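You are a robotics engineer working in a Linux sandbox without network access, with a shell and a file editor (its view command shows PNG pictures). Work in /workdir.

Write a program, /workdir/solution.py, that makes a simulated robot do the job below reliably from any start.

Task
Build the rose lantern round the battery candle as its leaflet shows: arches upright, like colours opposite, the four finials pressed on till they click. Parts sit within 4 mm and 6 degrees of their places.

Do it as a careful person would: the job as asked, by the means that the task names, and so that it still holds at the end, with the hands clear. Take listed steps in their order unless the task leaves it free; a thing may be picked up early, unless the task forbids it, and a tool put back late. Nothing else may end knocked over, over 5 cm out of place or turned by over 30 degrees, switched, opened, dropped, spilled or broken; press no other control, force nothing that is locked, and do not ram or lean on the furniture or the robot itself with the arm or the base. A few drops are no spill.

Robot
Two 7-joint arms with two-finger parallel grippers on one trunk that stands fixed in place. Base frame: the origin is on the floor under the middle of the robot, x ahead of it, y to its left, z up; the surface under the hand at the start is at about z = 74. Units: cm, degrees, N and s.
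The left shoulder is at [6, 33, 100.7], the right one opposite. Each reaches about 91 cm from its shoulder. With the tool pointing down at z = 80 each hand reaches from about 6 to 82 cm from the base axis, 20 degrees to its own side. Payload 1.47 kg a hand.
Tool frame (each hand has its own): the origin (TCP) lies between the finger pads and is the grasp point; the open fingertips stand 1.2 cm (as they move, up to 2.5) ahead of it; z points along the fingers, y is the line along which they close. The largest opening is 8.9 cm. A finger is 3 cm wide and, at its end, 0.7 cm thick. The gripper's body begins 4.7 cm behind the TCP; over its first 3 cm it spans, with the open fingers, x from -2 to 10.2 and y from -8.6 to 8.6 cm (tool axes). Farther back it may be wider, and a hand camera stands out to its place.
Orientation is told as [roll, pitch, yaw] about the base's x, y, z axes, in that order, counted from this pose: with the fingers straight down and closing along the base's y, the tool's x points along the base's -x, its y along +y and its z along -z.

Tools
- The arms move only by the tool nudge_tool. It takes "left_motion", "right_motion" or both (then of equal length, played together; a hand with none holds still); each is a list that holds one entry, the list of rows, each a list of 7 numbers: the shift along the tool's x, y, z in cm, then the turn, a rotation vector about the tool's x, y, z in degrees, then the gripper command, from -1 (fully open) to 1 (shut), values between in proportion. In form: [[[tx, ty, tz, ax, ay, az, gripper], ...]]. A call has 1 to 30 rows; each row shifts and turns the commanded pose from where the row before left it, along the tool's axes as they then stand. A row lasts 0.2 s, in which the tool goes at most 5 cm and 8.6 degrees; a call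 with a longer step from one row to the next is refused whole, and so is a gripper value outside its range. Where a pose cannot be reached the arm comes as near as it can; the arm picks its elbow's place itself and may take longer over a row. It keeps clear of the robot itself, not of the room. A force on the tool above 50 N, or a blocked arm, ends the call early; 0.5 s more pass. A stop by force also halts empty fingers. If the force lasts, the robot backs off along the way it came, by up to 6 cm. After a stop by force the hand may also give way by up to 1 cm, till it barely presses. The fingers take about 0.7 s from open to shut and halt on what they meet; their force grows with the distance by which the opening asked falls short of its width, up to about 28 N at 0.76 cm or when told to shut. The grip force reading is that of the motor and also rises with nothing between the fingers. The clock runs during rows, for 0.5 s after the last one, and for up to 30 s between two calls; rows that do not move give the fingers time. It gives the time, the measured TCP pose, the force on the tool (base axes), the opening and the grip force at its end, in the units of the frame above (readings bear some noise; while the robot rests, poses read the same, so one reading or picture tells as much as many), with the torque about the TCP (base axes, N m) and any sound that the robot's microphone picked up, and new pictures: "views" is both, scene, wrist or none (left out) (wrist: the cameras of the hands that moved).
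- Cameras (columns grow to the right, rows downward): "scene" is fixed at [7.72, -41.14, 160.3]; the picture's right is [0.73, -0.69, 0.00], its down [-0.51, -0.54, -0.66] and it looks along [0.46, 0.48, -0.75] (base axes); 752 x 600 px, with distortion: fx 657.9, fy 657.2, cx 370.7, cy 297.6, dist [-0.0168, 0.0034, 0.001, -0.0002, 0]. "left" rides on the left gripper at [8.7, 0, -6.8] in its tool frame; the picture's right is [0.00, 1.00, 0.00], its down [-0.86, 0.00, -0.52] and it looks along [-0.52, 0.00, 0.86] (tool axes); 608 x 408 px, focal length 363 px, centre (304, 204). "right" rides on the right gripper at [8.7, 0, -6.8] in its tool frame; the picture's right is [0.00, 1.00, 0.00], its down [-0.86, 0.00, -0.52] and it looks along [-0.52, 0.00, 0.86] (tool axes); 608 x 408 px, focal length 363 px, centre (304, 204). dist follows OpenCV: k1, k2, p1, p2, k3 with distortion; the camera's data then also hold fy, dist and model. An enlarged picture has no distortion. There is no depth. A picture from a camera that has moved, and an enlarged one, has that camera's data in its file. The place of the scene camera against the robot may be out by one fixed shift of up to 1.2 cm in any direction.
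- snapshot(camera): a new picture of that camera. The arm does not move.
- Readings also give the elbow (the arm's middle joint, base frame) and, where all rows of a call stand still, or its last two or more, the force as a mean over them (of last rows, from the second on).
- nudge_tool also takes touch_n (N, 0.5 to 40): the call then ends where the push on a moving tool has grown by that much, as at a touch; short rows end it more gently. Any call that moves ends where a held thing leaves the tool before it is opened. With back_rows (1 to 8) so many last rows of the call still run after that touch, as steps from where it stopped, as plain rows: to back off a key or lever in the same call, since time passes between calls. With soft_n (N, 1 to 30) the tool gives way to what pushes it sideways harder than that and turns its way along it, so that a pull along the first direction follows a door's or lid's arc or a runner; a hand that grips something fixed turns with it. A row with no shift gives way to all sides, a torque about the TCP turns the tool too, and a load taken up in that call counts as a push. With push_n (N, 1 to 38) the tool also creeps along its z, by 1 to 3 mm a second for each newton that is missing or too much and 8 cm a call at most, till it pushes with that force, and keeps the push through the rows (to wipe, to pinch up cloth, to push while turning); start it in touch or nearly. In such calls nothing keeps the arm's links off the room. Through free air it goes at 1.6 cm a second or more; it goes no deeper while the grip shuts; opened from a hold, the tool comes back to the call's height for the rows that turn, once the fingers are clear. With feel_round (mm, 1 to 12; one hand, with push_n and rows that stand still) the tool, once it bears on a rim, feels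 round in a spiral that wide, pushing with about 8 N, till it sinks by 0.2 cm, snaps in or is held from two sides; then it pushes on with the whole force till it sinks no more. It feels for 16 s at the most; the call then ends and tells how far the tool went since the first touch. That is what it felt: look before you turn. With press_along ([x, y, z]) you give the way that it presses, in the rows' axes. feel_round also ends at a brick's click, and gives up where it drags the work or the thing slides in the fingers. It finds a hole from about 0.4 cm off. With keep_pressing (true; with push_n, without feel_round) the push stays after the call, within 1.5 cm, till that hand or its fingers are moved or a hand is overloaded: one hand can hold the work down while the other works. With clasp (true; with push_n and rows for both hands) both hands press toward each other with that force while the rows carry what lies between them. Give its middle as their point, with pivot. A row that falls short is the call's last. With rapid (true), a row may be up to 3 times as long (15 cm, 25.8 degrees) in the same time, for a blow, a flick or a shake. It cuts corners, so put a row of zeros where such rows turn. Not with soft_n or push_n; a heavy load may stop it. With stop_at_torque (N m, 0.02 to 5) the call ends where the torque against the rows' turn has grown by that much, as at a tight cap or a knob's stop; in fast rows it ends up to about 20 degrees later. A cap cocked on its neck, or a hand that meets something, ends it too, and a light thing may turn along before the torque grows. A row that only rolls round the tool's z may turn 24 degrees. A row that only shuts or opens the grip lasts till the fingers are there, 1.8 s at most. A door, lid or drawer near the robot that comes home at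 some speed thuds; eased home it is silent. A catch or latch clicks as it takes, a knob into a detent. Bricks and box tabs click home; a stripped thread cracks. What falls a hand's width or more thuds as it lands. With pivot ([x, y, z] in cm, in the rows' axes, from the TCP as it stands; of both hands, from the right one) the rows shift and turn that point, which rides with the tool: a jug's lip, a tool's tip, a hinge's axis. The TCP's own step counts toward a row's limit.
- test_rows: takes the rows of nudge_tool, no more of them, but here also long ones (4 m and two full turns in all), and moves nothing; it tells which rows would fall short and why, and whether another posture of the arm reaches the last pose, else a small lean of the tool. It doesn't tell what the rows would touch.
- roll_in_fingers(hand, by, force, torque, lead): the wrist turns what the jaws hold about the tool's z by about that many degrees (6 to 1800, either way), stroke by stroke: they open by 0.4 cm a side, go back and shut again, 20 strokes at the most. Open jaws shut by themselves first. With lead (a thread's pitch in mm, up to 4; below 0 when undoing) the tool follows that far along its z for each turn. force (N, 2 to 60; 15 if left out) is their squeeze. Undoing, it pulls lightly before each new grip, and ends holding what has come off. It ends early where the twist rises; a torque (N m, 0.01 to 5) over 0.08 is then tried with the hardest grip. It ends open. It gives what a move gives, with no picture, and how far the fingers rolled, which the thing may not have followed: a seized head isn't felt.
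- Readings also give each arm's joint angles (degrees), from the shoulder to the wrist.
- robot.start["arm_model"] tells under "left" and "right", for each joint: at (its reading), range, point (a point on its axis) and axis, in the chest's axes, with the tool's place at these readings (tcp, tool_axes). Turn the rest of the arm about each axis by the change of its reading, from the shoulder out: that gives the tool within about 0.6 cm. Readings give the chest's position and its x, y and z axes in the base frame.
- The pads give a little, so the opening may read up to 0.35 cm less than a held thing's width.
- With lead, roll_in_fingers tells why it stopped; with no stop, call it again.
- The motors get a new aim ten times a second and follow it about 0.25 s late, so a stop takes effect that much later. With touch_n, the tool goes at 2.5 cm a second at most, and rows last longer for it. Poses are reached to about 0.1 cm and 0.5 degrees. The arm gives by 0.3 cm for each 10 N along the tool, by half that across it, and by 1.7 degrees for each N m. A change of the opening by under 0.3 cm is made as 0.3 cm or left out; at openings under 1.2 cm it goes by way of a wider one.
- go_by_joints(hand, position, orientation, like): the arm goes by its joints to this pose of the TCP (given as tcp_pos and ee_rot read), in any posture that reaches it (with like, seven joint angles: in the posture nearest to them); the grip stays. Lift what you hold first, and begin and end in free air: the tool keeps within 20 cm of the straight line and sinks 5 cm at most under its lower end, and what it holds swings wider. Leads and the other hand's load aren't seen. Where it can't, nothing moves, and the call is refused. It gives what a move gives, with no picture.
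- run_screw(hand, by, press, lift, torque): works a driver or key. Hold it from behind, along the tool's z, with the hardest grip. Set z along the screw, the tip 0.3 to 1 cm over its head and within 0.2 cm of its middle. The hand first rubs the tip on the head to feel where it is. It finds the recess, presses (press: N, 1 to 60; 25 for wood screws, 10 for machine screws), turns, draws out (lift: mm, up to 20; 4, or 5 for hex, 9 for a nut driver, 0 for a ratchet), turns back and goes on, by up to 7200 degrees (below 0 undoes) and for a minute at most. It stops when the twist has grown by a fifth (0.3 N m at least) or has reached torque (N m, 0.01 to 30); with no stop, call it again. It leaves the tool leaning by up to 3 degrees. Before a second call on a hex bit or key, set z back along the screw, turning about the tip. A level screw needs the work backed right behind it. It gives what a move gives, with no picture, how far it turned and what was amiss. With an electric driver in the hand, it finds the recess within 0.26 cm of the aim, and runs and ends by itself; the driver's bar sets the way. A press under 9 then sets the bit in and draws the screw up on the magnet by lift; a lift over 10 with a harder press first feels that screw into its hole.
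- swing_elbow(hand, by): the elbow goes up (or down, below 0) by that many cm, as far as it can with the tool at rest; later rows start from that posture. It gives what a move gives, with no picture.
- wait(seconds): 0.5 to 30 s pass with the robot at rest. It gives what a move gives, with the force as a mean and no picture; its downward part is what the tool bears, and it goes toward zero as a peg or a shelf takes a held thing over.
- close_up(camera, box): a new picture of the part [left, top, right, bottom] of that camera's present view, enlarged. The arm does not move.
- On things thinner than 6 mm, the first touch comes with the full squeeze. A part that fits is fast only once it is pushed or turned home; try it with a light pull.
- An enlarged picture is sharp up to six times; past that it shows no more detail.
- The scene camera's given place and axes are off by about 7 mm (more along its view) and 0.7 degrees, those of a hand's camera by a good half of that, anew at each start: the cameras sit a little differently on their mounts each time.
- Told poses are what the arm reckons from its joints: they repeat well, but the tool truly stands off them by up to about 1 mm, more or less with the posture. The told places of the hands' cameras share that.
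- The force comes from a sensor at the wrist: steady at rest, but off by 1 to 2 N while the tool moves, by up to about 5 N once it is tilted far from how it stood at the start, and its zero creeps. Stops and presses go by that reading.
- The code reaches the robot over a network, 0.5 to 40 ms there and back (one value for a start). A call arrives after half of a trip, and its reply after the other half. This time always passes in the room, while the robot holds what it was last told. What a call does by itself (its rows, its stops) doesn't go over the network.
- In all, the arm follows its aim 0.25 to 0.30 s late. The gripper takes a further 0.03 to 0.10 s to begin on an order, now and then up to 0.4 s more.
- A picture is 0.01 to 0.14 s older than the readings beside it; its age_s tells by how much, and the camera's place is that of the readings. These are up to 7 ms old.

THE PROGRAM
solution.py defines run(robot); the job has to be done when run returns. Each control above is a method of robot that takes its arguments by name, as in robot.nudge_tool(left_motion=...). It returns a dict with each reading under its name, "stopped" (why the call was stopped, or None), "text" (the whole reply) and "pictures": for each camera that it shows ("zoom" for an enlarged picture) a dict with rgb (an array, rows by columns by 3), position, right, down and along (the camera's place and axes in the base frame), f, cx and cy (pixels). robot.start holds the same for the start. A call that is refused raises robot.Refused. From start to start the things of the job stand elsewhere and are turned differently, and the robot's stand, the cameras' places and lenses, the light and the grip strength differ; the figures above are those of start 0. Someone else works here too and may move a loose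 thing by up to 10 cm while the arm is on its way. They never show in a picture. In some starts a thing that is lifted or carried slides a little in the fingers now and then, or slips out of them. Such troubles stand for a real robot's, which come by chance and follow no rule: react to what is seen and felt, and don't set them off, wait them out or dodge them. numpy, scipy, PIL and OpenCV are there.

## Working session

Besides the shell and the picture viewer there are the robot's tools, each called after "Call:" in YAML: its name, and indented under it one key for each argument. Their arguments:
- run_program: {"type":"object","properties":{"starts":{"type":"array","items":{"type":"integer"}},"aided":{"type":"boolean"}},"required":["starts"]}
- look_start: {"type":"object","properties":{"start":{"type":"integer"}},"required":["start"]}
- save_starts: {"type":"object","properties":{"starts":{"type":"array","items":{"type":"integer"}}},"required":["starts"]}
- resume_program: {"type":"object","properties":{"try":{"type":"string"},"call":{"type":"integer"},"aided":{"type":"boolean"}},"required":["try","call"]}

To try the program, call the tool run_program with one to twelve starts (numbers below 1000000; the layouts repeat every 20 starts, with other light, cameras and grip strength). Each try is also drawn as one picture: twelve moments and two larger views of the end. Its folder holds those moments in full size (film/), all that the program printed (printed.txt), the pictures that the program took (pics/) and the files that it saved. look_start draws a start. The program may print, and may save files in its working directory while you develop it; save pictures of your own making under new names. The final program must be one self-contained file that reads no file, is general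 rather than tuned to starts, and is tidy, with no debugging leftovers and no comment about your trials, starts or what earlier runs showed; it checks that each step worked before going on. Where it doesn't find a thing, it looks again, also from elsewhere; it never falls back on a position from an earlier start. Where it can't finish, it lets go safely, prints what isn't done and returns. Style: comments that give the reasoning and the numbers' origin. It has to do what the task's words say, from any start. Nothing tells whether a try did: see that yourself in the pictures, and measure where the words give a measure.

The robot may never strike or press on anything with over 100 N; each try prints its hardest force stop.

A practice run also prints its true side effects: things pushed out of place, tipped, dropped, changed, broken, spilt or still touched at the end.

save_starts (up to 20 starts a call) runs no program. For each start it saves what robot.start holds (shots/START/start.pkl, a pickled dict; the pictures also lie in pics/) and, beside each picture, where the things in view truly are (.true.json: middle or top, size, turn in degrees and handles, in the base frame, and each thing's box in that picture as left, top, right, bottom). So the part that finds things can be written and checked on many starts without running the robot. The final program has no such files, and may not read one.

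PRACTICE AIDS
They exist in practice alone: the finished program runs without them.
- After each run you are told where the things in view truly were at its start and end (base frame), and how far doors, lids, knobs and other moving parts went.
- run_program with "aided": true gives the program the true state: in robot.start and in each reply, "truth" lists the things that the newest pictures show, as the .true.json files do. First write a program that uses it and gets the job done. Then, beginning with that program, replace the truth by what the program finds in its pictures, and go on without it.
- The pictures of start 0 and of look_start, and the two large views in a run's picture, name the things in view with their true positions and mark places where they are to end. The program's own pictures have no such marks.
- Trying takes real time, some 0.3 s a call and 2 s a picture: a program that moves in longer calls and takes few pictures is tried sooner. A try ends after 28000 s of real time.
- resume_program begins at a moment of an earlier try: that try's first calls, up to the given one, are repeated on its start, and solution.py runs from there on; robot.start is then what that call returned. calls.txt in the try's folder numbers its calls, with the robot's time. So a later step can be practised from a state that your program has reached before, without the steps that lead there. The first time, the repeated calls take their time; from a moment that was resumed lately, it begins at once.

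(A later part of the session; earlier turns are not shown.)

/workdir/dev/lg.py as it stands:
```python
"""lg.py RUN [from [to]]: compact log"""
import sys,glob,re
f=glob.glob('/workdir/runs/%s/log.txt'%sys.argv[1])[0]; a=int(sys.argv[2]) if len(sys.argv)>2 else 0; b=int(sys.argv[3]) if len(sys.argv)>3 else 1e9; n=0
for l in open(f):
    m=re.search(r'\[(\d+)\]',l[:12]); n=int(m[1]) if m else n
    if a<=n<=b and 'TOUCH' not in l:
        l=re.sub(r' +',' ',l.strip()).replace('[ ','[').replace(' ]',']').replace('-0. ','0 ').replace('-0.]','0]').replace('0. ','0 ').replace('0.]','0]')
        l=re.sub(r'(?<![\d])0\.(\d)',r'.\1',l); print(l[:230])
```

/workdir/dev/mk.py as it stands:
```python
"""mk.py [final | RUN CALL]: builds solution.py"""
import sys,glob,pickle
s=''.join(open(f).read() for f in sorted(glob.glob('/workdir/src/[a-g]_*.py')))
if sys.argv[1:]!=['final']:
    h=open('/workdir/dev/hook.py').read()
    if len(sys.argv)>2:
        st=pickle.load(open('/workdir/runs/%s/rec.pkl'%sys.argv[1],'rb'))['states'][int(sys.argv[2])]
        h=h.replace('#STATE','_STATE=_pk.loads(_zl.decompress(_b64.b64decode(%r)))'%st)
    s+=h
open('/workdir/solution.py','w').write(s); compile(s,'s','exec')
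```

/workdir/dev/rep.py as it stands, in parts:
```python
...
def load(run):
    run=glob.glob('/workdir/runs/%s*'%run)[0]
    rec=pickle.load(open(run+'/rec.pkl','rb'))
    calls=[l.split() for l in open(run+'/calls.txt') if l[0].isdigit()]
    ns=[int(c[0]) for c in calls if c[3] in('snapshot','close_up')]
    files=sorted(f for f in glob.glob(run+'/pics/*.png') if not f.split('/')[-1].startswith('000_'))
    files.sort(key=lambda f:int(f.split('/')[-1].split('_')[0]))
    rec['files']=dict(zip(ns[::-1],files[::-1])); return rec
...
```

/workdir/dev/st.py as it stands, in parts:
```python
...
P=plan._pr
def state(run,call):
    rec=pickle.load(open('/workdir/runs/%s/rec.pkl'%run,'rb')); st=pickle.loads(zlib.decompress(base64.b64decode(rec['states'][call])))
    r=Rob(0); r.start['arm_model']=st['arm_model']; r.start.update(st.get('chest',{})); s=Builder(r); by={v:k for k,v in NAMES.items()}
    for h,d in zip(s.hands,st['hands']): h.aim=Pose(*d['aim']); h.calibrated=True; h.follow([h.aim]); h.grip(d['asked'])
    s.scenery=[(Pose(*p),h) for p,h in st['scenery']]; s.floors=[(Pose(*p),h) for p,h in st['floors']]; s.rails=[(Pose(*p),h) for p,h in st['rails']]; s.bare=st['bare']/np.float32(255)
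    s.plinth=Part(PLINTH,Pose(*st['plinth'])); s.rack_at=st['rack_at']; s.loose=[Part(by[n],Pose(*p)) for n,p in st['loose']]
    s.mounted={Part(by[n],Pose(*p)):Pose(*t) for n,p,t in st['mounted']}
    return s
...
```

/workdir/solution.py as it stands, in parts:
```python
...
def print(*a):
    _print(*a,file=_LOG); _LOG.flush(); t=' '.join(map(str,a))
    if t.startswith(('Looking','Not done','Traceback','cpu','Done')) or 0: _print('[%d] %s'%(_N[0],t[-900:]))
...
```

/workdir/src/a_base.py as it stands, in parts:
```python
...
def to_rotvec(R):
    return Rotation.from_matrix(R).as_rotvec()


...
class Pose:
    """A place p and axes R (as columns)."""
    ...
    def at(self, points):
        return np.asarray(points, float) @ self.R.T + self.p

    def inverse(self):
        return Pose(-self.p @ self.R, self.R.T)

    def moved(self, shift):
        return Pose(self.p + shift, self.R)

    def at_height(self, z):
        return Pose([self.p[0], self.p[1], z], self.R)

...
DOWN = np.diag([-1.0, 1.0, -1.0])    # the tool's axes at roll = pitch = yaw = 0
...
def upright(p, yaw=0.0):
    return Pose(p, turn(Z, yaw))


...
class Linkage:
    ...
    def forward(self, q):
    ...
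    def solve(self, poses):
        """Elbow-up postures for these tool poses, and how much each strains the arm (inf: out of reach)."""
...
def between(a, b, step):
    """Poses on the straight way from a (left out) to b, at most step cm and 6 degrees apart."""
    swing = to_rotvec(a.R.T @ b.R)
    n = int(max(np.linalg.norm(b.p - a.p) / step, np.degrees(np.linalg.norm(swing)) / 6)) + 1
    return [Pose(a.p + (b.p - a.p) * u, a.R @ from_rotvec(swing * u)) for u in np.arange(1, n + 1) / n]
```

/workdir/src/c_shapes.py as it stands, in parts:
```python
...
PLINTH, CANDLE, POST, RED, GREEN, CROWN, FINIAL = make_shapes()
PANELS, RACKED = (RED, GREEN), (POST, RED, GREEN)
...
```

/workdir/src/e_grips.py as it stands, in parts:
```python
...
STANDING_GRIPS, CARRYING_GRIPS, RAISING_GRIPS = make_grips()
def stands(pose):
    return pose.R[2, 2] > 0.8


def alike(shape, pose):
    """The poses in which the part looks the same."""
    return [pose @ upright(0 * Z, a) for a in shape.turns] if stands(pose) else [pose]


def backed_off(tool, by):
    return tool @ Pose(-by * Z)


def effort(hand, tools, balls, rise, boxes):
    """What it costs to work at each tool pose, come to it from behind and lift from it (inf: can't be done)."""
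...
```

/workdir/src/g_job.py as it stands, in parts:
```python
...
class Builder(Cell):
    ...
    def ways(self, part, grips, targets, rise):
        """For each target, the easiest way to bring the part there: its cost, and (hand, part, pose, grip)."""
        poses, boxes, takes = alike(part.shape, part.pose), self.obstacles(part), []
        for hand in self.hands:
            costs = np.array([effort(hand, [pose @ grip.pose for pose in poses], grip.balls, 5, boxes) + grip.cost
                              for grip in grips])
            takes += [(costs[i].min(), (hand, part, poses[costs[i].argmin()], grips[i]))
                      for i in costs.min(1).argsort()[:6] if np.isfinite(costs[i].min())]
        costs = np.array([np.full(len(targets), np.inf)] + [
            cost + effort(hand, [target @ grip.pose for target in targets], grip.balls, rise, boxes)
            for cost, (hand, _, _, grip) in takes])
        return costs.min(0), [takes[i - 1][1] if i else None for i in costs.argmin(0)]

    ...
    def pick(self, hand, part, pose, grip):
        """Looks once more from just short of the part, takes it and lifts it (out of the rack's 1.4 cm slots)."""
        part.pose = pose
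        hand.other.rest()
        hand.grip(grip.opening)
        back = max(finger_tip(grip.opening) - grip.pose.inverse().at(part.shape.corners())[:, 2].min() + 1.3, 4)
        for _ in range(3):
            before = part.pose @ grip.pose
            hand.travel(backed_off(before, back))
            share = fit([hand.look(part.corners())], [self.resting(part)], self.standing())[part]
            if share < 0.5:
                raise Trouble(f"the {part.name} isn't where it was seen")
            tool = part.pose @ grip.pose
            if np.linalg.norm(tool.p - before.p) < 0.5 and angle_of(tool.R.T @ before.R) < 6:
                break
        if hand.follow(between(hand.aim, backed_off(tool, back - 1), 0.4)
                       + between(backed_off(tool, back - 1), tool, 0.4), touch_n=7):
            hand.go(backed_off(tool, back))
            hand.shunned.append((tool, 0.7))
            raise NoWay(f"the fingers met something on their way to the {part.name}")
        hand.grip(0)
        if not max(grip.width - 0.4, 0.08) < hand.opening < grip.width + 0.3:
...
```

```bash
cd /workdir && cat > tmp/d6.py <<'E'
import sys; sys.path.insert(0,'dev')
from st import *
job=state('022_start30',141)
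P([h.arm.shoulder.round(1) for h in job.hands])
part=max([p for p in job.loose if p.shape in PANELS],key=lambda p:p.pose.p[0]); P(part.pose.p,part.pose.yaw)
h=job.hands[0]
for g in STANDING_GRIPS[RED]:
  for pose in alike(RED,part.pose):
    t=pose@g.pose
    q,st=h.arm.solve([t,backed_off(t,4.5),t.moved(5*Z)])
    p,R,pts,_=h.arm.forward(q)
    j6=t.at([-7.6,0,-24.65]); j6b=t.at([7.6,0,-24.65])
    P('tilt',round(np.degrees(np.arcsin(t.R[2,0]))),'yaw %d'%t.yaw,t.p.round(1),np.degrees(q[0]).round(),st.round(1),(p[0]-t.p).round(2),'j6',np.linalg.norm(pts[0,5]-h.arm.shoulder).round(1), (Pose(p[0],R[0]).inverse().at(pts[0,5])).round(1))
E
OMP_NUM_THREADS=1 python tmp/d6.py; grep -n "rest\|at\b" -m3 /dev/null; python - <<'E'
import pickle
s=pickle.load(open('/workdir/shots/0/start.pkl','rb'))
import pprint; pprint.pprint(s['arm_model']['left'])
E
```

```text
[array([  6. ,  33. , 100.7]), array([  6. , -33. , 100.7])]
[75.27996386 21.62132437 74.55334559] 84.92721170742595
tilt 0 yaw 84 [75.6 21.6 84.5] [  9.  65.   0.  35.   0.  82. -86.] [ 1. inf inf] [ 0. -0.  0.] j6 64.5 [ -0.6   7.6 -24.7]
tilt 0 yaw -95 [75.6 21.6 84.5] [ 9. 65.  0. 35.  0. 82. 94.] [ 1. inf inf] [ 0. -0.  0.] j6 64.5 [  0.6  -7.6 -24.7]
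tilt 18 yaw 84 [75.6 21.4 84.5] [  2.  64.   6.  40.  13.  79. -93.] [0.6 inf inf] [ 0. -0.  0.] j6 64.2 [  0.4   7.6 -24.7]
tilt 18 yaw -95 [75.7 21.7 84.5] [ 17.  72.  -7.  32. -11.  89.  99.] [inf inf inf] [-3.44  1.53 -5.17] j6 64.7 [  1.2  -7.5 -24.7]
tilt 30 yaw 84 [75.6 21.3 84.4] [ -3.  66.  10.  39.  21.  80. -98.] [0.6 inf inf] [0. 0. 0.] j6 64.2 [  1.1   7.5 -24.7]
tilt 30 yaw -95 [75.7 21.8 84.4] [ 20.  82. -13.  32. -16.  96. 100.] [inf inf inf] [ -9.41   5.83 -13.1 ] j6 64.7 [  1.4  -7.5 -24.7]
tilt 40 yaw 84 [75.6 21.2 84.4] [  -7.   70.   13.   36.   28.   83. -101.] [0.9 inf inf] [0. 0. 0.] j6 64.5 [  1.5   7.4 -24.7]
tilt 40 yaw -95 [75.7 21.9 84.4] [ 23.  85. -19.  32. -19. 101. 101.] [inf inf inf] [-11.14   8.59 -12.88] j6 64.7 [  1.5  -7.5 -24.7]
{'at': [-29.75, 7.42, -11.89, 97.75, 1.59, 74.92, 138.04],
 'axis': [[0.0, 0.0, -1.0],
          [-0.4963, 0.8682, 0.0],
          [-0.1121, -0.0641, -0.9916],
          [-0.663, 0.7481, 0.0266],
          [-0.7183, -0.6458, 0.2589],
          [-0.6686, 0.7436, -0.0002],
          [-0.0011, -0.0008, 1.0]],
 'point': [[6.0, 33.0, 0.0],
           [6.0, 33.0, 0.0],
           [9.28, 34.88, 29.05],
           [13.17, 38.34, 28.39],
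           [39.41, 61.65, 27.01],
           [39.41, 61.65, 27.01],
           [45.07, 66.73, 17.32]],
 'range': [[-175.0, 175.0],
           [-116.0, 118.0],
           [-175.0, 175.0],
           [-3.0, 181.0],
           [-175.0, 175.0],
           [-95.0, 178.0],
           [-175.0, 175.0]],
 'slides': [False, False, False, False, False, False, False],
 'tcp': [45.08, 66.75, 2.34],
 'tool_axes': [[-1.0, -0.0001, -0.0011],
               [-0.0001, 1.0, 0.0008],
               [0.0011, 0.0008, -1.0]]}
```

```bash
cd /workdir && python - <<'E'
import re
p='src/e_grips.py'; s=open(p).read()
s=s.replace('''def alike(shape, pose):''','''def levelled(pose):
    """A panel leans by 2 degrees in its slot; the pads stand it upright on its foot as they shut."""
    return upright(pose.p, pose.yaw) if stands(pose) else pose


def alike(shape, pose):''')
open(p,'w').write(s)
p='src/g_job.py'; s=open(p).read()
s=s.replace('''[effort(hand, [pose @ grip.pose for pose in poses], grip.balls, 5, boxes) + grip.cost
                              for grip in grips]''','''[effort(hand, [levelled(pose) @ grip.pose for pose in poses], grip.balls, 3.5, boxes)
                              + grip.cost for grip in grips]''')
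s=s.replace("before = part.pose @ grip.pose","before = levelled(part.pose) @ grip.pose")
s=s.replace("            tool = part.pose @ grip.pose\n","            tool = levelled(part.pose) @ grip.pose\n")
open(p,'w').write(s)
E
OMP_NUM_THREADS=1 python tmp/d5.py | head -16 | cut -c1-150; python dev/mk.py
```

```text
[array([  6. ,  33. , 100.7]), array([  6. , -33. , 100.7])]
red panel [60.3 23.  74.6] [1.1 1.4 2.5 0.8]
    right 0  inf J4  32 gap  2.65 b23 arm -16.3 |  inf J4  32 gap  2.65 b23 arm -16.3
    right 18  inf J4  32 gap  2.54 b23 arm -9.2 |  inf J4  32 gap  2.54 b23 arm -0.3
    right 30  inf J4  32 gap  2.09 b23 arm -0.9 |  0.1 J4  48 gap  2.10 b23 arm  7.5
    right 40  inf J4  77 gap  1.58 b23 arm  0.7 |  0.0 J4  62 gap  1.58 b23 arm  5.7
red panel [70.3 22.  74.6] [1.1 1.4 inf 0.8]
green panel [65.3 22.5 74.6] [1.1 1.4 3.9 0.8]
    right 0  inf J4  32 gap  2.62 b23 arm -16.3 |  inf J4  32 gap  2.62 b23 arm -16.3
    right 18  inf J4  32 gap  2.60 b23 arm -9.3 |  inf J4  32 gap  2.60 b23 arm  0.5
    right 30  inf J4  54 gap  2.16 b23 arm -0.8 |  inf J4  32 gap  2.16 b23 arm  0.4
    right 40  inf J4  77 gap  1.64 b23 arm  0.2 |  1.1 J4  34 gap  1.64 b23 arm  5.1
green panel [75.3 21.6 74.6] [1.7 1.6 inf 1.4]
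    left 0  inf J4  32 gap  0.56 b1 arm  6.8 |  inf J4  32 gap  0.56 b1 arm  6.9
    left 18  inf J4  32 gap  1.67 b1 arm  5.8 |  inf J4  32 gap  1.98 b1 arm -3.8
    left 30  inf J4  32 gap  2.49 b23 arm  6.4 |  inf J4  32 gap  2.49 b23 arm -5.9
```

Call:
run_program:
  starts: [32,30]

```text
start 32: the program ran to its end; ended at 1012 s after 559 calls; force stops 0; side effects: none; picture: runs/023_start32/film.png
truly, at the start (base frame, cm): lantern plinth middle [62.1, 1.5, 75.2], turned 102.0 degrees; grooved post middle [55.0, 17.0, 81.3], turned -90.0 degrees; red window panel middle [55.2, 27.0, 79.5], turned -90.0 degrees; grooved post middle [60.0, 17.0, 81.3], turned -90.0 degrees; green window panel middle [60.2, 27.0, 79.5], turned -90.0 degrees; grooved post middle [65.0, 17.0, 81.3], turned -90.0 degrees; red window panel middle [65.2, 27.0, 79.5], turned -90.0 degrees; grooved post middle [70.0, 17.0, 81.3], turned -90.0 degrees; green window panel middle [70.2, 27.0, 79.5], turned -90.0 degrees; lantern crown middle [67.0, -16.8, 75.6], turned -90.0 degrees; battery candle middle [71.3, -28.7, 76.3], turned 59.0 degrees; finial middle [52.6, -10.8, 75.2], turned -64.0 degrees; finial middle [56.5, -16.2, 75.2], turned -23.0 degrees; finial middle [83.1, -22.1, 74.8], turned 78.0 degrees; pink t-shirt middle [51.6, -85.0, 74.2], its own corners (two of the hem, then the upper outer ends) [[28.5, -101.7, 74.2], [28.5, -68.4, 74.2], [63.1, -59.8, 74.3], [63.1, -110.2, 74.3]], the middle of its top edge [71.9, -85.0, 74.2], 100% lying open; folded cream t-shirt middle [60.5, -45.5, 77.1], turned -89.0 degrees
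truly, at the end (base frame, cm): lantern plinth middle [62.2, 1.5, 75.2], turned 102.0 degrees; grooved post middle [56.9, 5.0, 81.5], turned -78.0 degrees; red window panel middle [63.1, -2.9, 81.3], turned 12.0 degrees; grooved post middle [58.7, -3.8, 81.5], turned -168.0 degrees; green window panel middle [57.8, 0.5, 81.3], turned -78.0 degrees; grooved post middle [65.7, 6.8, 81.5], turned -78.0 degrees; red window panel middle [61.2, 5.9, 81.3], turned 12.0 degrees; grooved post middle [67.5, -2.0, 81.5], turned -78.0 degrees; green window panel middle [66.6, 2.4, 81.3], turned -78.0 degrees; lantern crown middle [62.3, 1.5, 86.8], turned -78.0 degrees; battery candle middle [62.3, 1.5, 77.8], turned 161.0 degrees; finial middle [58.8, -3.8, 88.6], turned -94.0 degrees; finial middle [56.9, 5.0, 88.6], turned 58.0 degrees; finial middle [67.6, -1.9, 88.6], turned -64.0 degrees; finial middle [65.7, 6.8, 88.6], turned -94.0 degrees; folded cream t-shirt middle [60.5, -45.5, 77.1], turned -89.0 degrees
[559] cpu 111 s

start 30: the program ran to its end; ended at 169 s after 100 calls; force stops 0; side effects: lamp post1 is still touched; picture: runs/023_start30/film.png
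truly, at the start (base frame, cm): lantern plinth middle [62.8, -2.1, 75.2], turned 67.0 degrees; grooved post middle [59.5, 13.0, 81.3], turned -95.0 degrees; red window panel middle [60.6, 23.0, 79.5], turned -95.0 degrees; grooved post middle [64.5, 12.6, 81.3], turned -95.0 degrees; green window panel middle [65.6, 22.5, 79.5], turned -95.0 degrees; grooved post middle [69.5, 12.2, 81.3], turned -95.0 degrees; red window panel middle [70.6, 22.1, 79.5], turned -95.0 degrees; grooved post middle [74.5, 11.7, 81.3], turned -95.0 degrees; green window panel middle [75.5, 21.7, 79.5], turned -95.0 degrees; lantern crown middle [72.0, -21.8, 75.6], turned -90.0 degrees; battery candle middle [74.7, -34.2, 76.3], turned 101.0 degrees; finial middle [47.9, -13.1, 74.8], turned 130.0 degrees; finial middle [57.7, -23.0, 75.2], turned -133.0 degrees; finial middle [64.3, -35.4, 75.2], turned 23.0 degrees; finial middle [59.9, -26.9, 75.2], turned 42.0 degrees; lantern parts tray middle [68.0, -25.3, 74.6], turned -90.0 degrees
truly, at the end (base frame, cm): lantern plinth middle [62.8, -2.1, 75.2], turned 67.0 degrees; grooved post middle [59.5, 13.0, 81.3], turned -95.0 degrees; red window panel middle [60.6, 23.0, 79.5], turned -95.0 degrees; grooved post middle [60.5, 3.8, 83.9], turned -113.0 degrees; green window panel middle [65.6, 22.5, 79.5], turned -95.0 degrees; grooved post middle [69.5, 12.2, 81.3], turned -95.0 degrees; red window panel middle [70.6, 22.1, 79.5], turned -95.0 degrees; grooved post middle [74.5, 11.7, 81.3], turned -95.0 degrees; green window panel middle [75.5, 21.7, 79.5], turned -95.0 degrees; lantern crown middle [72.0, -21.8, 75.6], turned -90.0 degrees; battery candle middle [62.9, -2.1, 77.8], turned 137.0 degrees; finial middle [47.9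, -13.1, 74.8], turned 130.0 degrees; finial middle [57.6, -22.9, 75.2], turned 136.0 degrees; finial middle [64.4, -35.2, 75.2], turned 71.0 degrees; finial middle [59.9, -26.7, 75.2], turned 105.0 degrees; panel rack middle [67.5, 18.4, 75.0], turned -95.0 degrees
[100] Looking again: the post doesn't go in.
[100] Traceback (most recent call last):
  File "solution.py", line 1759, in run
    try: _run(_Rec(robot))
         ~~~~^^^^^^^^^^^^^
  File "solution.py", line 1662, in run
    Builder(robot).build()
    ~~~~~~~~~~~~~~~~~~~~^^
  File "solution.py", line 1639, in build
    self.prepare(round_)
    ~~~~~~~~~~~~^^^^^^^^
  File "solution.py", line 1621, in prepare
    self.get_clear()
    ~~~~~~~~~~~~~~^^
  File "solution.py", line 1615, in get_clear
    hand.follow(poses * (hand.aim.p[2] < 100), touch_n=15)
                ~~~~~~^~~~~~~~~~~~~~~~~~~~~~~
TypeError: can't multiply sequence by non-int of type 'numpy.bool'

[100] cpu 33 s
```

View /workdir/runs/023_start32/film.png

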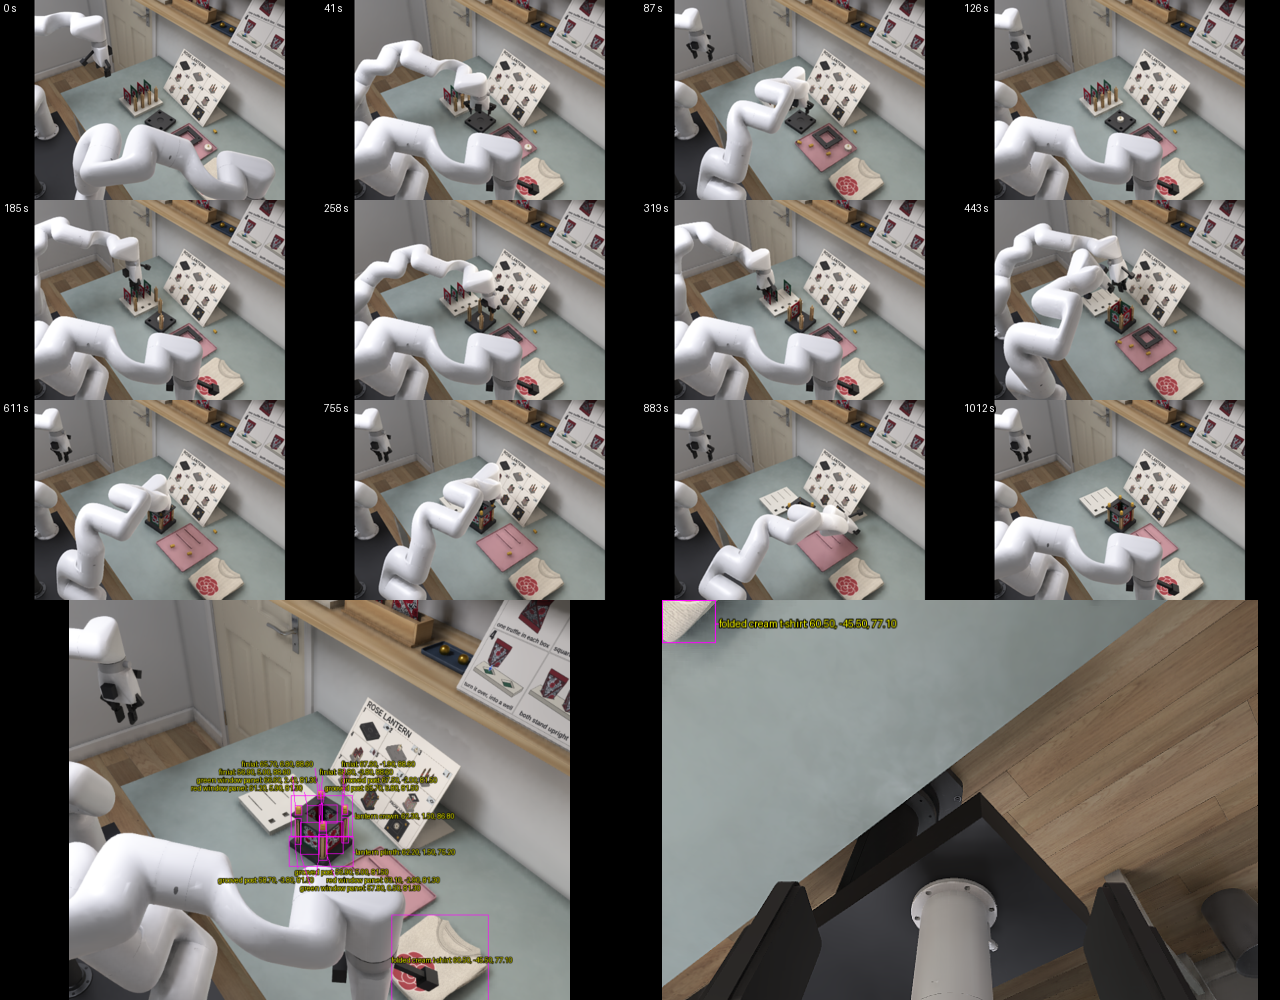

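```bash
cd /workdir && python dev/lg.py 023_start32 | grep -v "fit " | tail -70; echo; python dev/lg.py 023_start30 60
```

```text
[327] at [.02 .04 -.02] rot [.1 -.3 .1] F [.1 0 4.5] w 1.68
[328] at [0 .01 -.01] rot [.3 -.4 .1] F [-.1 -.1 6.3] w 1.68
[329] at [-.1 -.18 .01] rot [.4 -.6 .1] F [.4 .4 8.6] w 1.68
[330] at [-.32 -.47 .01] rot [.5 -.7 .1] F [.8 .8 9.5] w 1.68
[331] at [-.45 -.43 -.01] rot [.4 -.7 -.1] F [1.3 .2 10.4] w 1.68
[332] at [-.64 -.39 -.02] rot [.5 -.9 -.1] F [1.7 .5 12.5] w 1.68
[339] at [.01 -.04 -.04] rot [.2 -.4 0] F [.2 -.2 4.4] w .0
[340] at [.06 .07 -.02] rot [.3 -.4 0] F [0 -.3 6.6] w .0
[341] at [-.12 .11 -.01] rot [.3 -.6 -.1] F [.2 -.1 8.5] w .0
[342] at [-.38 -.02 -.06] rot [.3 -.4 -.1] F [.3 -.3 10] w .0
[343] at [-.3 -.1 -.04] rot [.3 -.6 -.1] F [0 -.1 12.] w .0
[344] at [-.27 -.11 -.01] rot [.4 -.7 -.1] F [-.3 -.1 13.9] w .0
mounted finial share .85 [0 -.01 .09] [0 .2 .1] False
== [348] t=636.6 add finial
pick right finial(55.6,-16.4,75.2|-10) tool yaw -190 tilt 0
[363] at [.02 .03 .01] rot [-.2 -.2 .3] F [.5 .1 -.7] w 1.65
pick left finial(38.2,-.7,74.8|60) tool yaw 60 tilt 59
[380] at [-.05 -.06 .24] rot [-.1 .1 -.2] F [-.3 -.6 .3] w 1.65
pick right finial(36.2,23.8,74.0|0) tool yaw -89 tilt 15
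[400] at [.01 -.03 1.52] rot [.1 0 -.1] F [.2 .1 -.7] w 1.65
[403] at [.06 -.07 .08] rot [.3 -.4 -.1] F [.1 .2 .3] w 1.65
[409] at [-.05 -.05 -.03] rot [0 .4 0] F [.1 0 4.4] w .0
[410] at [.17 .11 -.01] rot [.1 .1 .1] F [0 -.1 7.4] w .0
[411] at [-.03 .1 -.04] rot [.2 -.1 0] F [.4 -.2 8.9] w .0
[412] at [-.24 -.28 -.04] rot [.2 -.1 -.1] F [.7 .1 9.5] w .0
[413] at [-.34 -.03 -.04] rot [.2 -.2 0] F [.5 -.5 11.] w .0
[414] at [-.24 .02 0] rot [.3 -.4 0] F [.2 -.4 12.7] w .0
mounted finial share .81 [-.04 .02 .07] [0 .3 .4] False
== [418] t=757.9 add finial
pick right finial(61.9,-25.9,75.2|-193) tool yaw -193 tilt 59
[433] at [.02 -.03 .23] rot [0 -.1 -.2] F [.4 .2 0] w 1.65
pick right finial(41.3,-22.8,74.0|0) tool yaw -149 tilt 0
[453] at [-.03 -.01 1.42] rot [.2 .2 0] F [.3 0 -.6] w 1.65
[456] at [.05 -.01 .11] rot [.1 0 0] F [.6 .3 .1] w 1.65
[457] at [0 .05 -.02] rot [.2 -.2 0] F [.3 -.1 4.4] w 1.65
[458] at [.03 0 -.01] rot [.3 -.4 0] F [.2 0 6.6] w 1.65
[459] at [-.12 -.24 .01] rot [.5 -.5 0] F [.5 .6 8.4] w 1.65
[460] at [-.1 -.54 -.05] rot [.5 -.6 .1] F [.9 1.5 9.9] w 1.65
[461] at [-.02 -.62 .02] rot [.7 -.7 .2] F [.3 2.4 12.] w 1.65
[462] at [-.27 -.76 0] rot [1. -.8 .3] F [.3 4.7 13.7] w 1.65
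[469] at [-.01 -.04 -.03] rot [.1 -.1 0] F [.5 .3 3.5] w .0
[470] at [.04 .13 -.02] rot [.3 -.3 0] F [.6 .3 7.1] w .0
[471] at [.02 -.05 0] rot [.3 -.5 0] F [.7 .4 8.9] w .0
[472] at [-.13 -.06 -.02] rot [.4 -.6 0] F [.8 .6 10.2] w .0
[473] at [-.19 -.24 -.05] rot [.5 -.7 0] F [.7 .6 11.9] w .0
[474] at [-.35 -.35 -.02] rot [.6 -.8 0] F [.9 .5 15.] w .0
mounted finial share .87 [.01 -.03 .15] [-.1 .2 -.1] False
== [478] t=864.7 add finial
pick right finial(82.7,-23.3,74.9|77) tool yaw -192 tilt 42
[494] at [0 -.04 .04] rot [0 0 .1] F [.7 .4 -.5] w 2.48
pick left finial(47.1,.5,74.8|-150) tool yaw -150 tilt 60
[510] REFUSED go_by_joints it found no way there; nothing moved
[514] at [.01 .03 .24] rot [.1 .2 0] F [-.3 -.7 .1] w 1.65
pick right finial(35.9,23.8,74.0|0) tool yaw -90 tilt 15
[532] at [.05 -.02 1.58] rot [-.2 .2 0] F [.4 .4 -.7] w 1.65
[535] at [.08 -.01 .4] rot [-.1 -.3 -.1] F [.9 .7 .6] w 1.65
[536] at [.02 .02 -.01] rot [.1 -.1 0] F [.6 .7 3.9] w 1.65
[537] at [0 .02 0] rot [.4 .2 .1] F [.4 .3 5.7] w 1.65
[538] at [-.13 -.18 .01] rot [.4 0 .1] F [1.1 1. 7.8] w 1.65
[539] at [-.22 -.16 -.04] rot [.5 -.2 .1] F [.9 .6 9.5] w 1.65
[540] at [-.34 -.19 .02] rot [.6 -.3 .1] F [1.4 .7 10.4] w 1.65
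[541] at [-.51 -.37 -.01] rot [.7 -.5 .1] F [2. 1.3 11.6] w 1.65
[548] at [.01 -.05 -.03] rot [-.1 0 .1] F [.6 .2 3.9] w .0
[549] at [-.02 .1 .01] rot [-.1 -.2 0] F [.6 .2 5.9] w .0
[550] at [-.02 .05 -.01] rot [0 -.3 0] F [.8 .1 7.9] w .0
[551] at [-.23 -.06 -.05] rot [.1 -.4 0] F [.7 .3 9.7] w .0
[552] at [-.31 -.09 -.02] rot [.2 -.5 0] F [.9 .2 10.8] w .0
[553] at [-.4 -.21 -.01] rot [.2 -.6 0] F [1.2 .2 11.4] w .0
mounted finial share .86 [-.01 0 .22] [0 .7 0] False
cpu 111 s

[61] fit plinth 98 [-.03 -.02 -.01] [0 -.1 .1] | candle 75 [-.07 -.04 0] [.2 0 0]
[61] fit plinth 98 [-.05 -.01 -.01] [0 -.1 .1] | candle 75 [-.11 -.04 .01] [.3 0 0]
[62] at [-.01 .01 1.01] rot [0 .1 .3] F [-.2 -.3 0] w 3.67
[65] at [.06 0 -.06] rot [0 .1 -.2] F [-.1 -.2 .7] w 3.67
[68] fit plinth 97 [.01 .02 -.01] [0 -.1 0] | candle 94 [-.09 0 -.07] [.1 0 0]
mounted candle share .94 [-.09 .03 -.06] [.1 -.1 0] False
== [68] t=118.2 add post
pick left post(64.5,12.6,74.6|-4) tool yaw -184 tilt 0
[74] fit post 96 [.05 .03 0] [0 0 -.5]
[81] fit plinth 91/59 [-.01 .06 .04] [.1 0 -.1] | post 90 [-.01 .01 .01] [0 .2 0]
[82] at [.01 -.05 2.09] rot [-.1 .2 .1] F [.1 .2 .1] w 1.61
[84] at [.08 -.05 1.4] rot [-.2 -.1 .1] F [1. -.3 .3] w 1.61
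[88] fit plinth 92/73 [-.02 .01 -.01] [.1 .1 .3] | post 93 [.03 .02 -.01] [0 -1.5 .1]
[91] fit plinth 92/71 [-.01 .02 -.01] [.2 .1 0] | post 96 [0 .01 -.03] [0 -.2 .1]
[92] at [-.05 -.02 2.15] rot [0 -.2 -.2] F [.1 .4 .2] w 1.61
[93] at [-.03 -.04 1.47] rot [0 -.1 -.2] F [-.3 .2 .6] w 1.61
[97] fit plinth 91/78 [0 0 -.01] [.1 0 0] | post 94 [.03 .01 -.01] [.1 0 0]
[98] at [.03 .03 2.1] rot [.1 -.1 .2] F [.2 .2 -.1] w 1.61
[99] at [.03 0 1.52] rot [.1 -.1 .2] F [-.1 .3 .2] w 1.61
[100] trouble in mount: the post doesn't go in
Looking again: the post doesn't go in.
Traceback (most recent call last):
File "solution.py", line 1759, in run
try: _run(_Rec(robot))
~~~~^^^^^^^^^^^^^
File "solution.py", line 1662, in run
Builder(robot).build()
~~~~~~~~~~~~~~~~~~~~^^
File "solution.py", line 1639, in build
self.prepare(round_)
~~~~~~~~~~~~^^^^^^^^
File "solution.py", line 1621, in prepare
self.get_clear()
~~~~~~~~~~~~~~^^
File "solution.py", line 1615, in get_clear
hand.follow(poses * (hand.aim.p[2] < 100), touch_n=15)
~~~~~~^~~~~~~~~~~~~~~~~~~~~~~
TypeError: can't multiply sequence by non-int of type 'numpy.bool'

cpu 33 s
```

```bash
cd /workdir && python dev/lg.py 023_start30 0 60; sed -n '78,100p' runs/023_start30/calls.txt | cut -c1-200; python dev/rep.py 023_start30 x1.5 81 88 97
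```

```text
[19] found plinth(63.2,-2.2,76.4|66) post(74.8,11.6,74.6|-4) post(69.8,12.0,74.7|-4) post(59.8,12.8,74.6|-5) post(64.7,12.3,74.5|-4) red panel(70.5,22.0,74.8|84) red panel(60.6,22.9,74.5|84) green panel(65.5,22.5,74.7|84) green pa
[34] fit plinth 98 [-.01 .01 0] [0 0 .1]
mount left [-.21 .55 .5] [.43 .3 -.08] [62.72 -2.17 76.4]
[34] found plinth(62.7,-2.2,76.4|66) post(74.4,11.7,74.6|-4) post(69.4,12.2,74.6|-3) post(59.4,13.0,74.6|-5) post(64.5,12.6,74.6|-3) red panel(60.3,23.0,74.6|84) red panel(70.3,22.1,74.5|84) green panel(65.3,22.5,74.6|84) green pa
[50] fit plinth 99 [0 0 0] [0 0 .1]
mount right [-.21 .34 .14] [-.05 .2 -.12] [62.84 -2.14 76.4]
[50] found plinth(62.8,-2.1,76.4|66) post(74.5,11.7,74.6|-4) post(69.5,12.1,74.6|-4) post(64.5,12.6,74.6|-4) post(59.5,13.0,74.6|-5) red panel(60.3,23.0,74.6|84) red panel(70.3,22.1,74.5|84) green panel(65.3,22.5,74.6|84) green pa
== [50] t=85.4 add candle
pick right candle(74.7,-34.2,74.4|0) tool yaw -180 tilt 0
[54] fit candle 93 [.04 .02 -.03] [0 .1 0]
78 138.7 s nudge_tool
79 140.5 s go_by_joints
80 142.8 s nudge_tool
81 142.8 s snapshot
82 144.0 s nudge_tool
83 147.5 s nudge_tool
84 148.9 s nudge_tool
85 150.0 s nudge_tool
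86 154.2 s go_by_joints
87 154.2 s snapshot
88 154.2 s close_up
89 155.5 s nudge_tool
90 155.5 s snapshot
91 155.5 s close_up
92 156.9 s nudge_tool
93 160.6 s nudge_tool
94 161.8 s nudge_tool
95 162.8 s nudge_tool
96 162.8 s snapshot
97 162.8 s close_up
98 164.3 s nudge_tool
99 167.9 s nudge_tool
100 168.9 s nudge_tool
[81] plinth 91/59 [-0.01  0.06  0.04] [ 0.1  0.  -0.1] | post 90 [-0.01  0.01  0.01] [0.  0.2 0. ]
[88] plinth 92/73 [-0.02  0.01 -0.01] [0.1 0.1 0.3] | post 93 [ 0.03  0.02 -0.01] [ 0.  -1.5  0.1]
[97] plinth 91/78 [ 0.    0.   -0.01] [0.1 0.  0. ] | post 94 [ 0.03  0.01 -0.01] [ 0.1 -0.   0. ]
```

View /workdir/tmp/a.png

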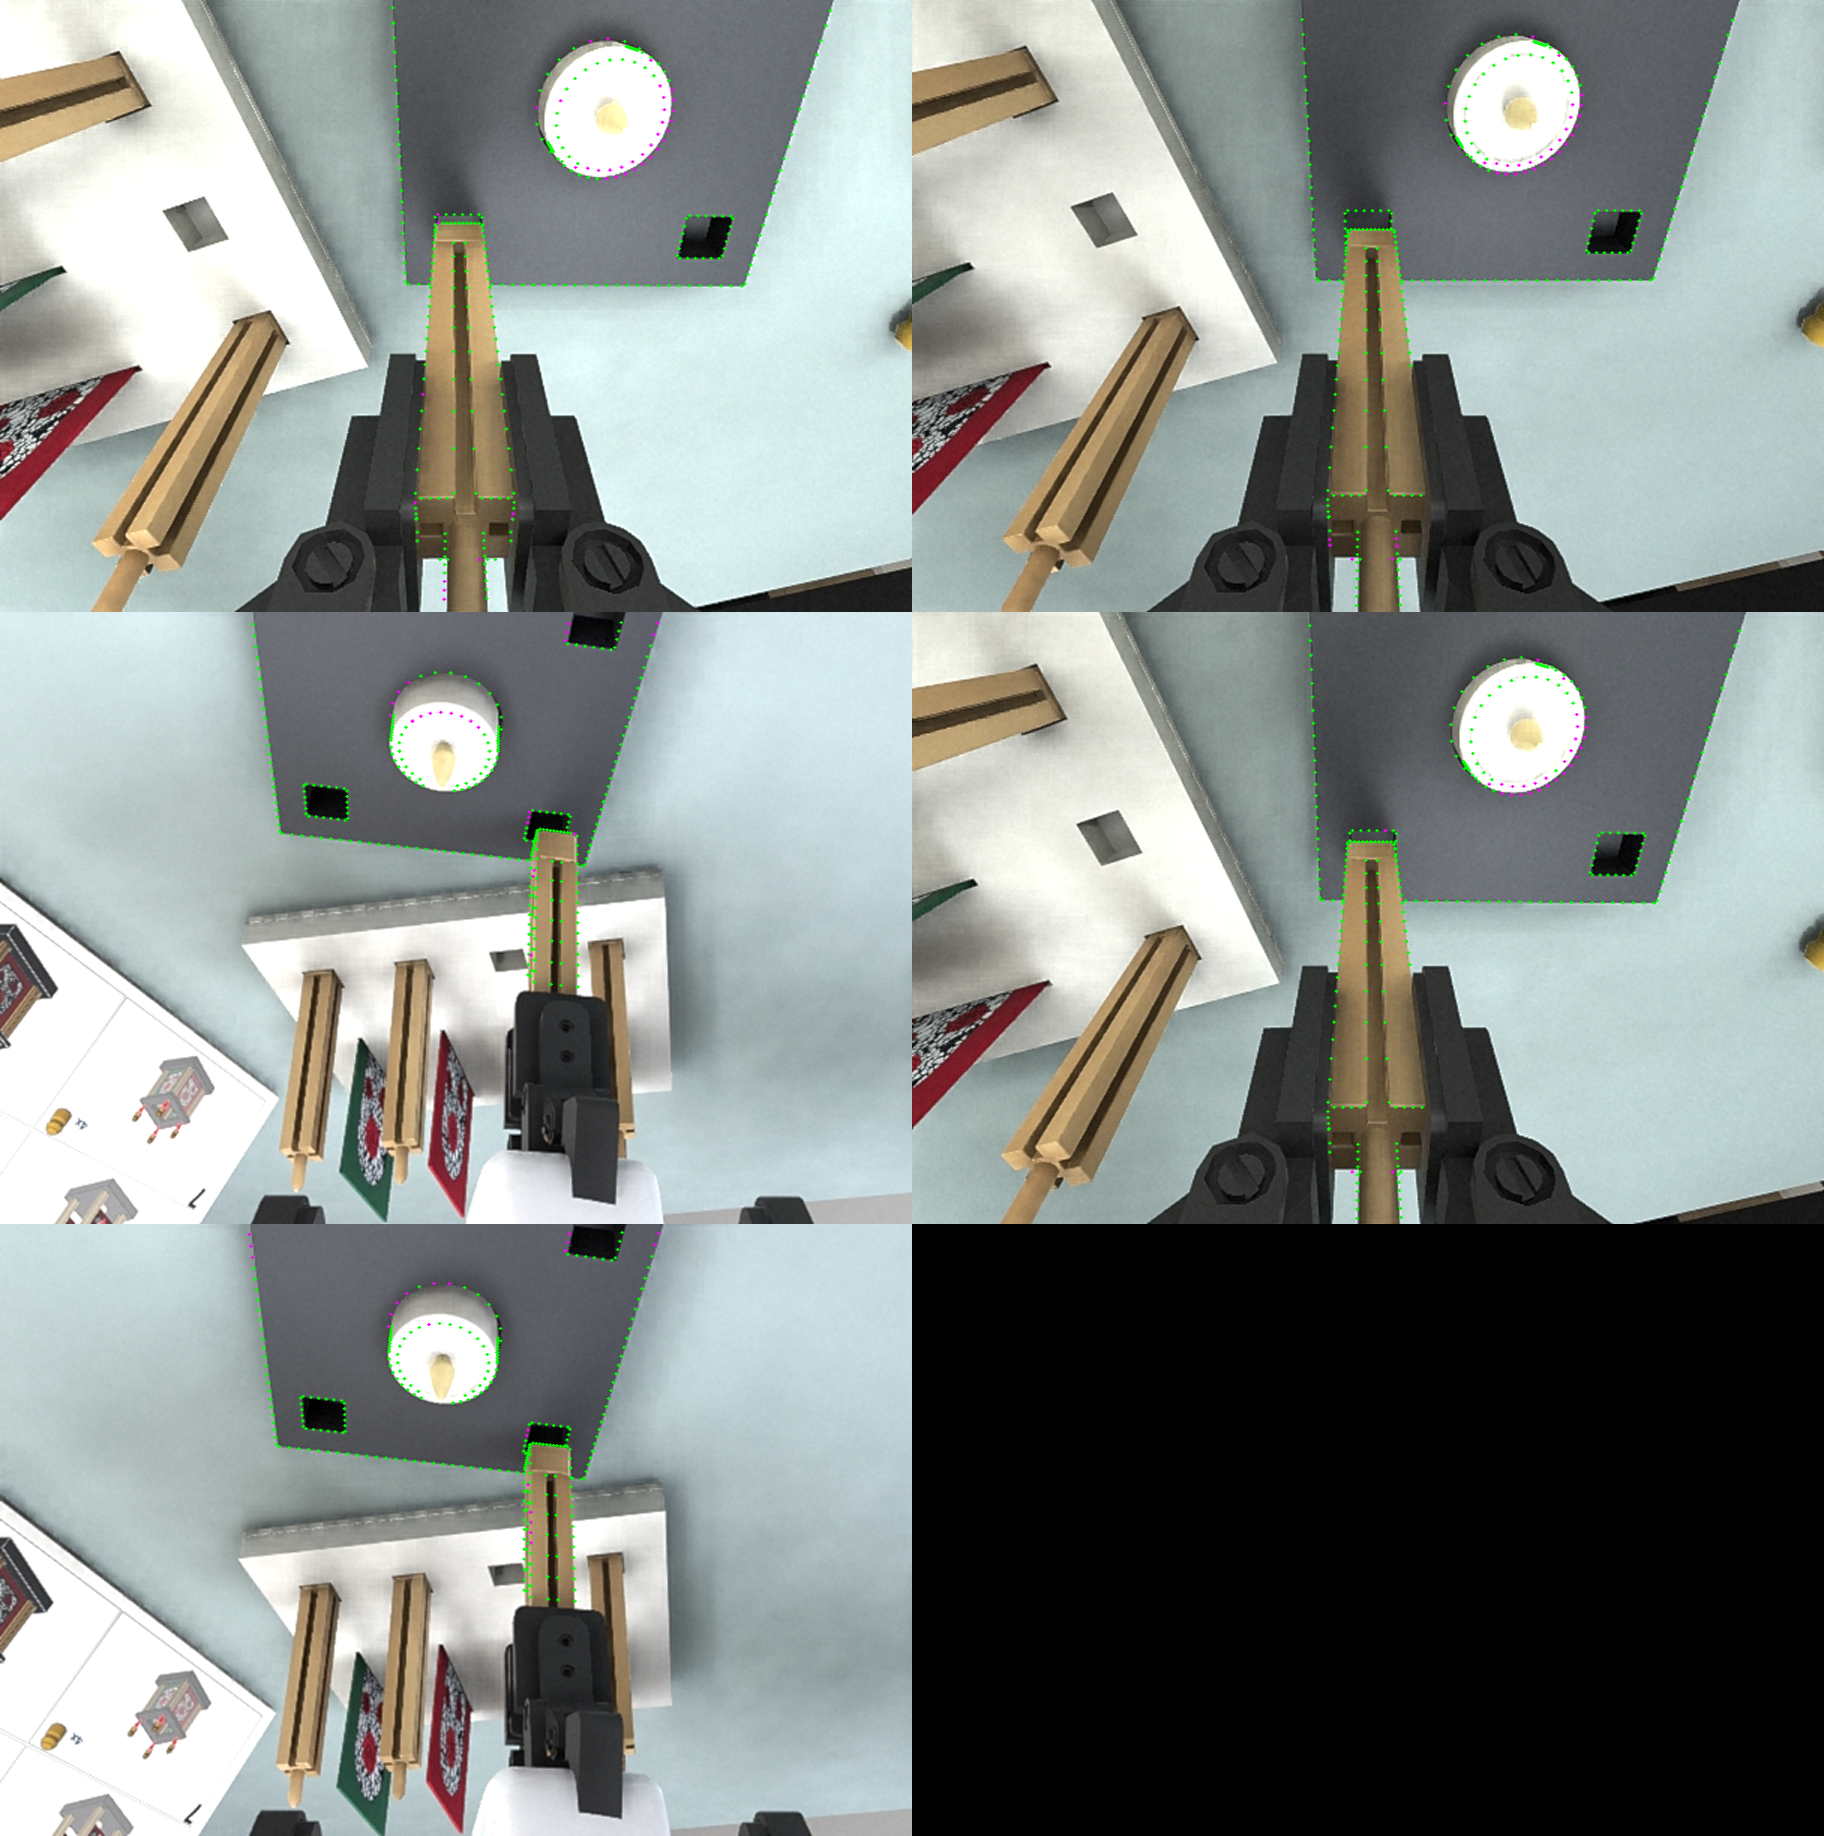

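```bash
cd /workdir && cat src/a_base.py > solution.py && cat >> solution.py <<'E'
def run(robot):
    np.set_printoptions(suppress=True,linewidth=200,precision=2)
    r=robot.start
    def pose(r): return Pose(r['left_tcp_pos'],Rotation.from_euler('xyz',r['left_ee_rot'],degrees=True).as_matrix()@DOWN)
    home=pose(r); aim=[home]
    def go(ps,**o):
        st=[a.inverse()@b for a,b in zip(aim+ps,ps)]
        r=robot.nudge_tool(left_motion=[[[*map(float,s.p),*map(float,np.degrees(to_rotvec(s.R))),1.0] for s in st]],**o)
        now=pose(r); aim[0]=now if r['stopped'] else ps[-1]; return r,now
    print(home.R)
    for dx,dy in [(0,0),(.08,0),(-.08,0),(0,.08),(0,-.08),(.16,0),(-.16,0),(0,.16),(0,-.16),(.1,.1),(-.1,.1),(.1,-.1),(-.1,-.1),(0,0)]:
        top=home@Pose([dx,dy,0])
        go([aim[0].at_height(home.p[2])]*2+[top]*2)
        r,now=go(between(aim[0],top.moved(-1.2*Z),0.06),touch_n=3)
        print((dx,dy),home.inverse().at(now.p),bool(r['stopped']),np.array(r['left_ft_force']),np.array(r['left_moment']))
E
```

```text
(no output)
```

Call:
resume_program:
  try: "023_start30"
  call: 98

```text
start 30: the program ran to its end; ended at 229 s after 28 calls; force stops 0; side effects: lamp post1 is still touched; picture: runs/024_start30/film.png
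truly, at the start (base frame, cm): lantern plinth middle [62.8, -2.1, 75.2], turned 67.0 degrees; grooved post middle [59.5, 13.0, 81.3], turned -95.0 degrees; red window panel middle [60.6, 23.0, 79.5], turned -95.0 degrees; grooved post middle [64.5, 12.6, 81.3], turned -95.0 degrees; green window panel middle [65.6, 22.5, 79.5], turned -95.0 degrees; grooved post middle [69.5, 12.2, 81.3], turned -95.0 degrees; red window panel middle [70.6, 22.1, 79.5], turned -95.0 degrees; grooved post middle [74.5, 11.7, 81.3], turned -95.0 degrees; green window panel middle [75.5, 21.7, 79.5], turned -95.0 degrees; lantern crown middle [72.0, -21.8, 75.6], turned -90.0 degrees; battery candle middle [74.7, -34.2, 76.3], turned 101.0 degrees; finial middle [47.9, -13.1, 74.8], turned 130.0 degrees; finial middle [57.7, -23.0, 75.2], turned -133.0 degrees; finial middle [64.3, -35.4, 75.2], turned 23.0 degrees; finial middle [59.9, -26.9, 75.2], turned 42.0 degrees; lantern parts tray middle [68.0, -25.3, 74.6], turned -90.0 degrees
truly, at the end (base frame, cm): lantern plinth middle [62.8, -2.1, 75.2], turned 67.0 degrees; grooved post middle [59.5, 13.0, 81.3], turned -95.0 degrees; red window panel middle [60.6, 23.0, 79.5], turned -95.0 degrees; grooved post middle [60.5, 3.9, 83.0], turned -113.0 degrees; grooved post middle [69.5, 12.2, 81.3], turned -95.0 degrees; red window panel middle [70.6, 22.1, 79.5], turned -95.0 degrees; grooved post middle [74.5, 11.7, 81.3], turned -95.0 degrees; green window panel middle [75.5, 21.7, 79.5], turned -95.0 degrees; lantern crown middle [72.0, -21.8, 75.6], turned -90.0 degrees; battery candle middle [62.9, -2.0, 77.8], turned 137.0 degrees; finial middle [47.9, -13.1, 74.8], turned 130.0 degrees; finial middle [57.6, -22.9,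 75.2], turned 136.0 degrees; finial middle [64.4, -35.2, 75.2], turned 71.0 degrees; finial middle [59.9, -26.7, 75.2], turned 105.0 degrees; panel rack middle [67.5, 18.4, 75.0], turned -95.0 degrees; lantern parts tray middle [68.0, -25.3, 74.6], turned -90.0 degrees
[[ 0.92 -0.39  0.02]
 [-0.39 -0.92 -0.01]
 [ 0.02  0.   -1.  ]]
(0, 0) [-0.    0.03  0.56] True [-0.1  0.1  0.5] [-0.03  0.03  0.01]
(0.08, 0) [0.03 0.05 0.55] True [0.2 0.  0.3] [0.03 0.13 0.  ]
(-0.08, 0) [0.01 0.03 0.58] True [ 0.1 -0.4  0.7] [-0.05  0.04  0.  ]
(0, 0.08) [-0.02  0.06  0.6 ] True [ 0.3 -0.2  0.7] [-0.05  0.04  0.  ]
(0, -0.08) [ 0.01 -0.15  0.44] True [0.3 0.1 0.7] [-0.02  0.01 -0.01]
(0.16, 0) [0.04 0.05 0.55] True [-0.4  0.3  0.1] [-0.01  0.04  0.  ]
(-0.16, 0) [-0.06  0.02  1.17] False [ 0.3 -0.3  0.3] [-0.1   0.09  0.  ]
(0, 0.16) [0.1  0.16 0.48] True [0.  0.5 0.7] [-0.04  0.05  0.01]
(0, -0.16) [ 0.02 -0.2   0.44] True [0.1 0.1 0.5] [-0.02 -0.01  0.  ]
(0.1, 0.1) [0.09 0.15 0.5 ] True [0.1 0.4 0.7] [0.   0.06 0.01]
(-0.1, 0.1) [-0.06  0.06  0.61] True [0.2 0.4 0. ] [-0.03  0.04  0.  ]
(0.1, -0.1) [ 0.06 -0.08  0.49] True [0.1 0.1 1. ] [-0.04  0.07  0.01]
(-0.1, -0.1) [-0.04 -0.02  0.58] True [0.5 0.2 0.9] [-0.12  0.09  0.01]
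(0, 0) [-0.   -0.05  0.55] True [0.3 0.2 0.8] [-0.1   0.04  0.01]
```

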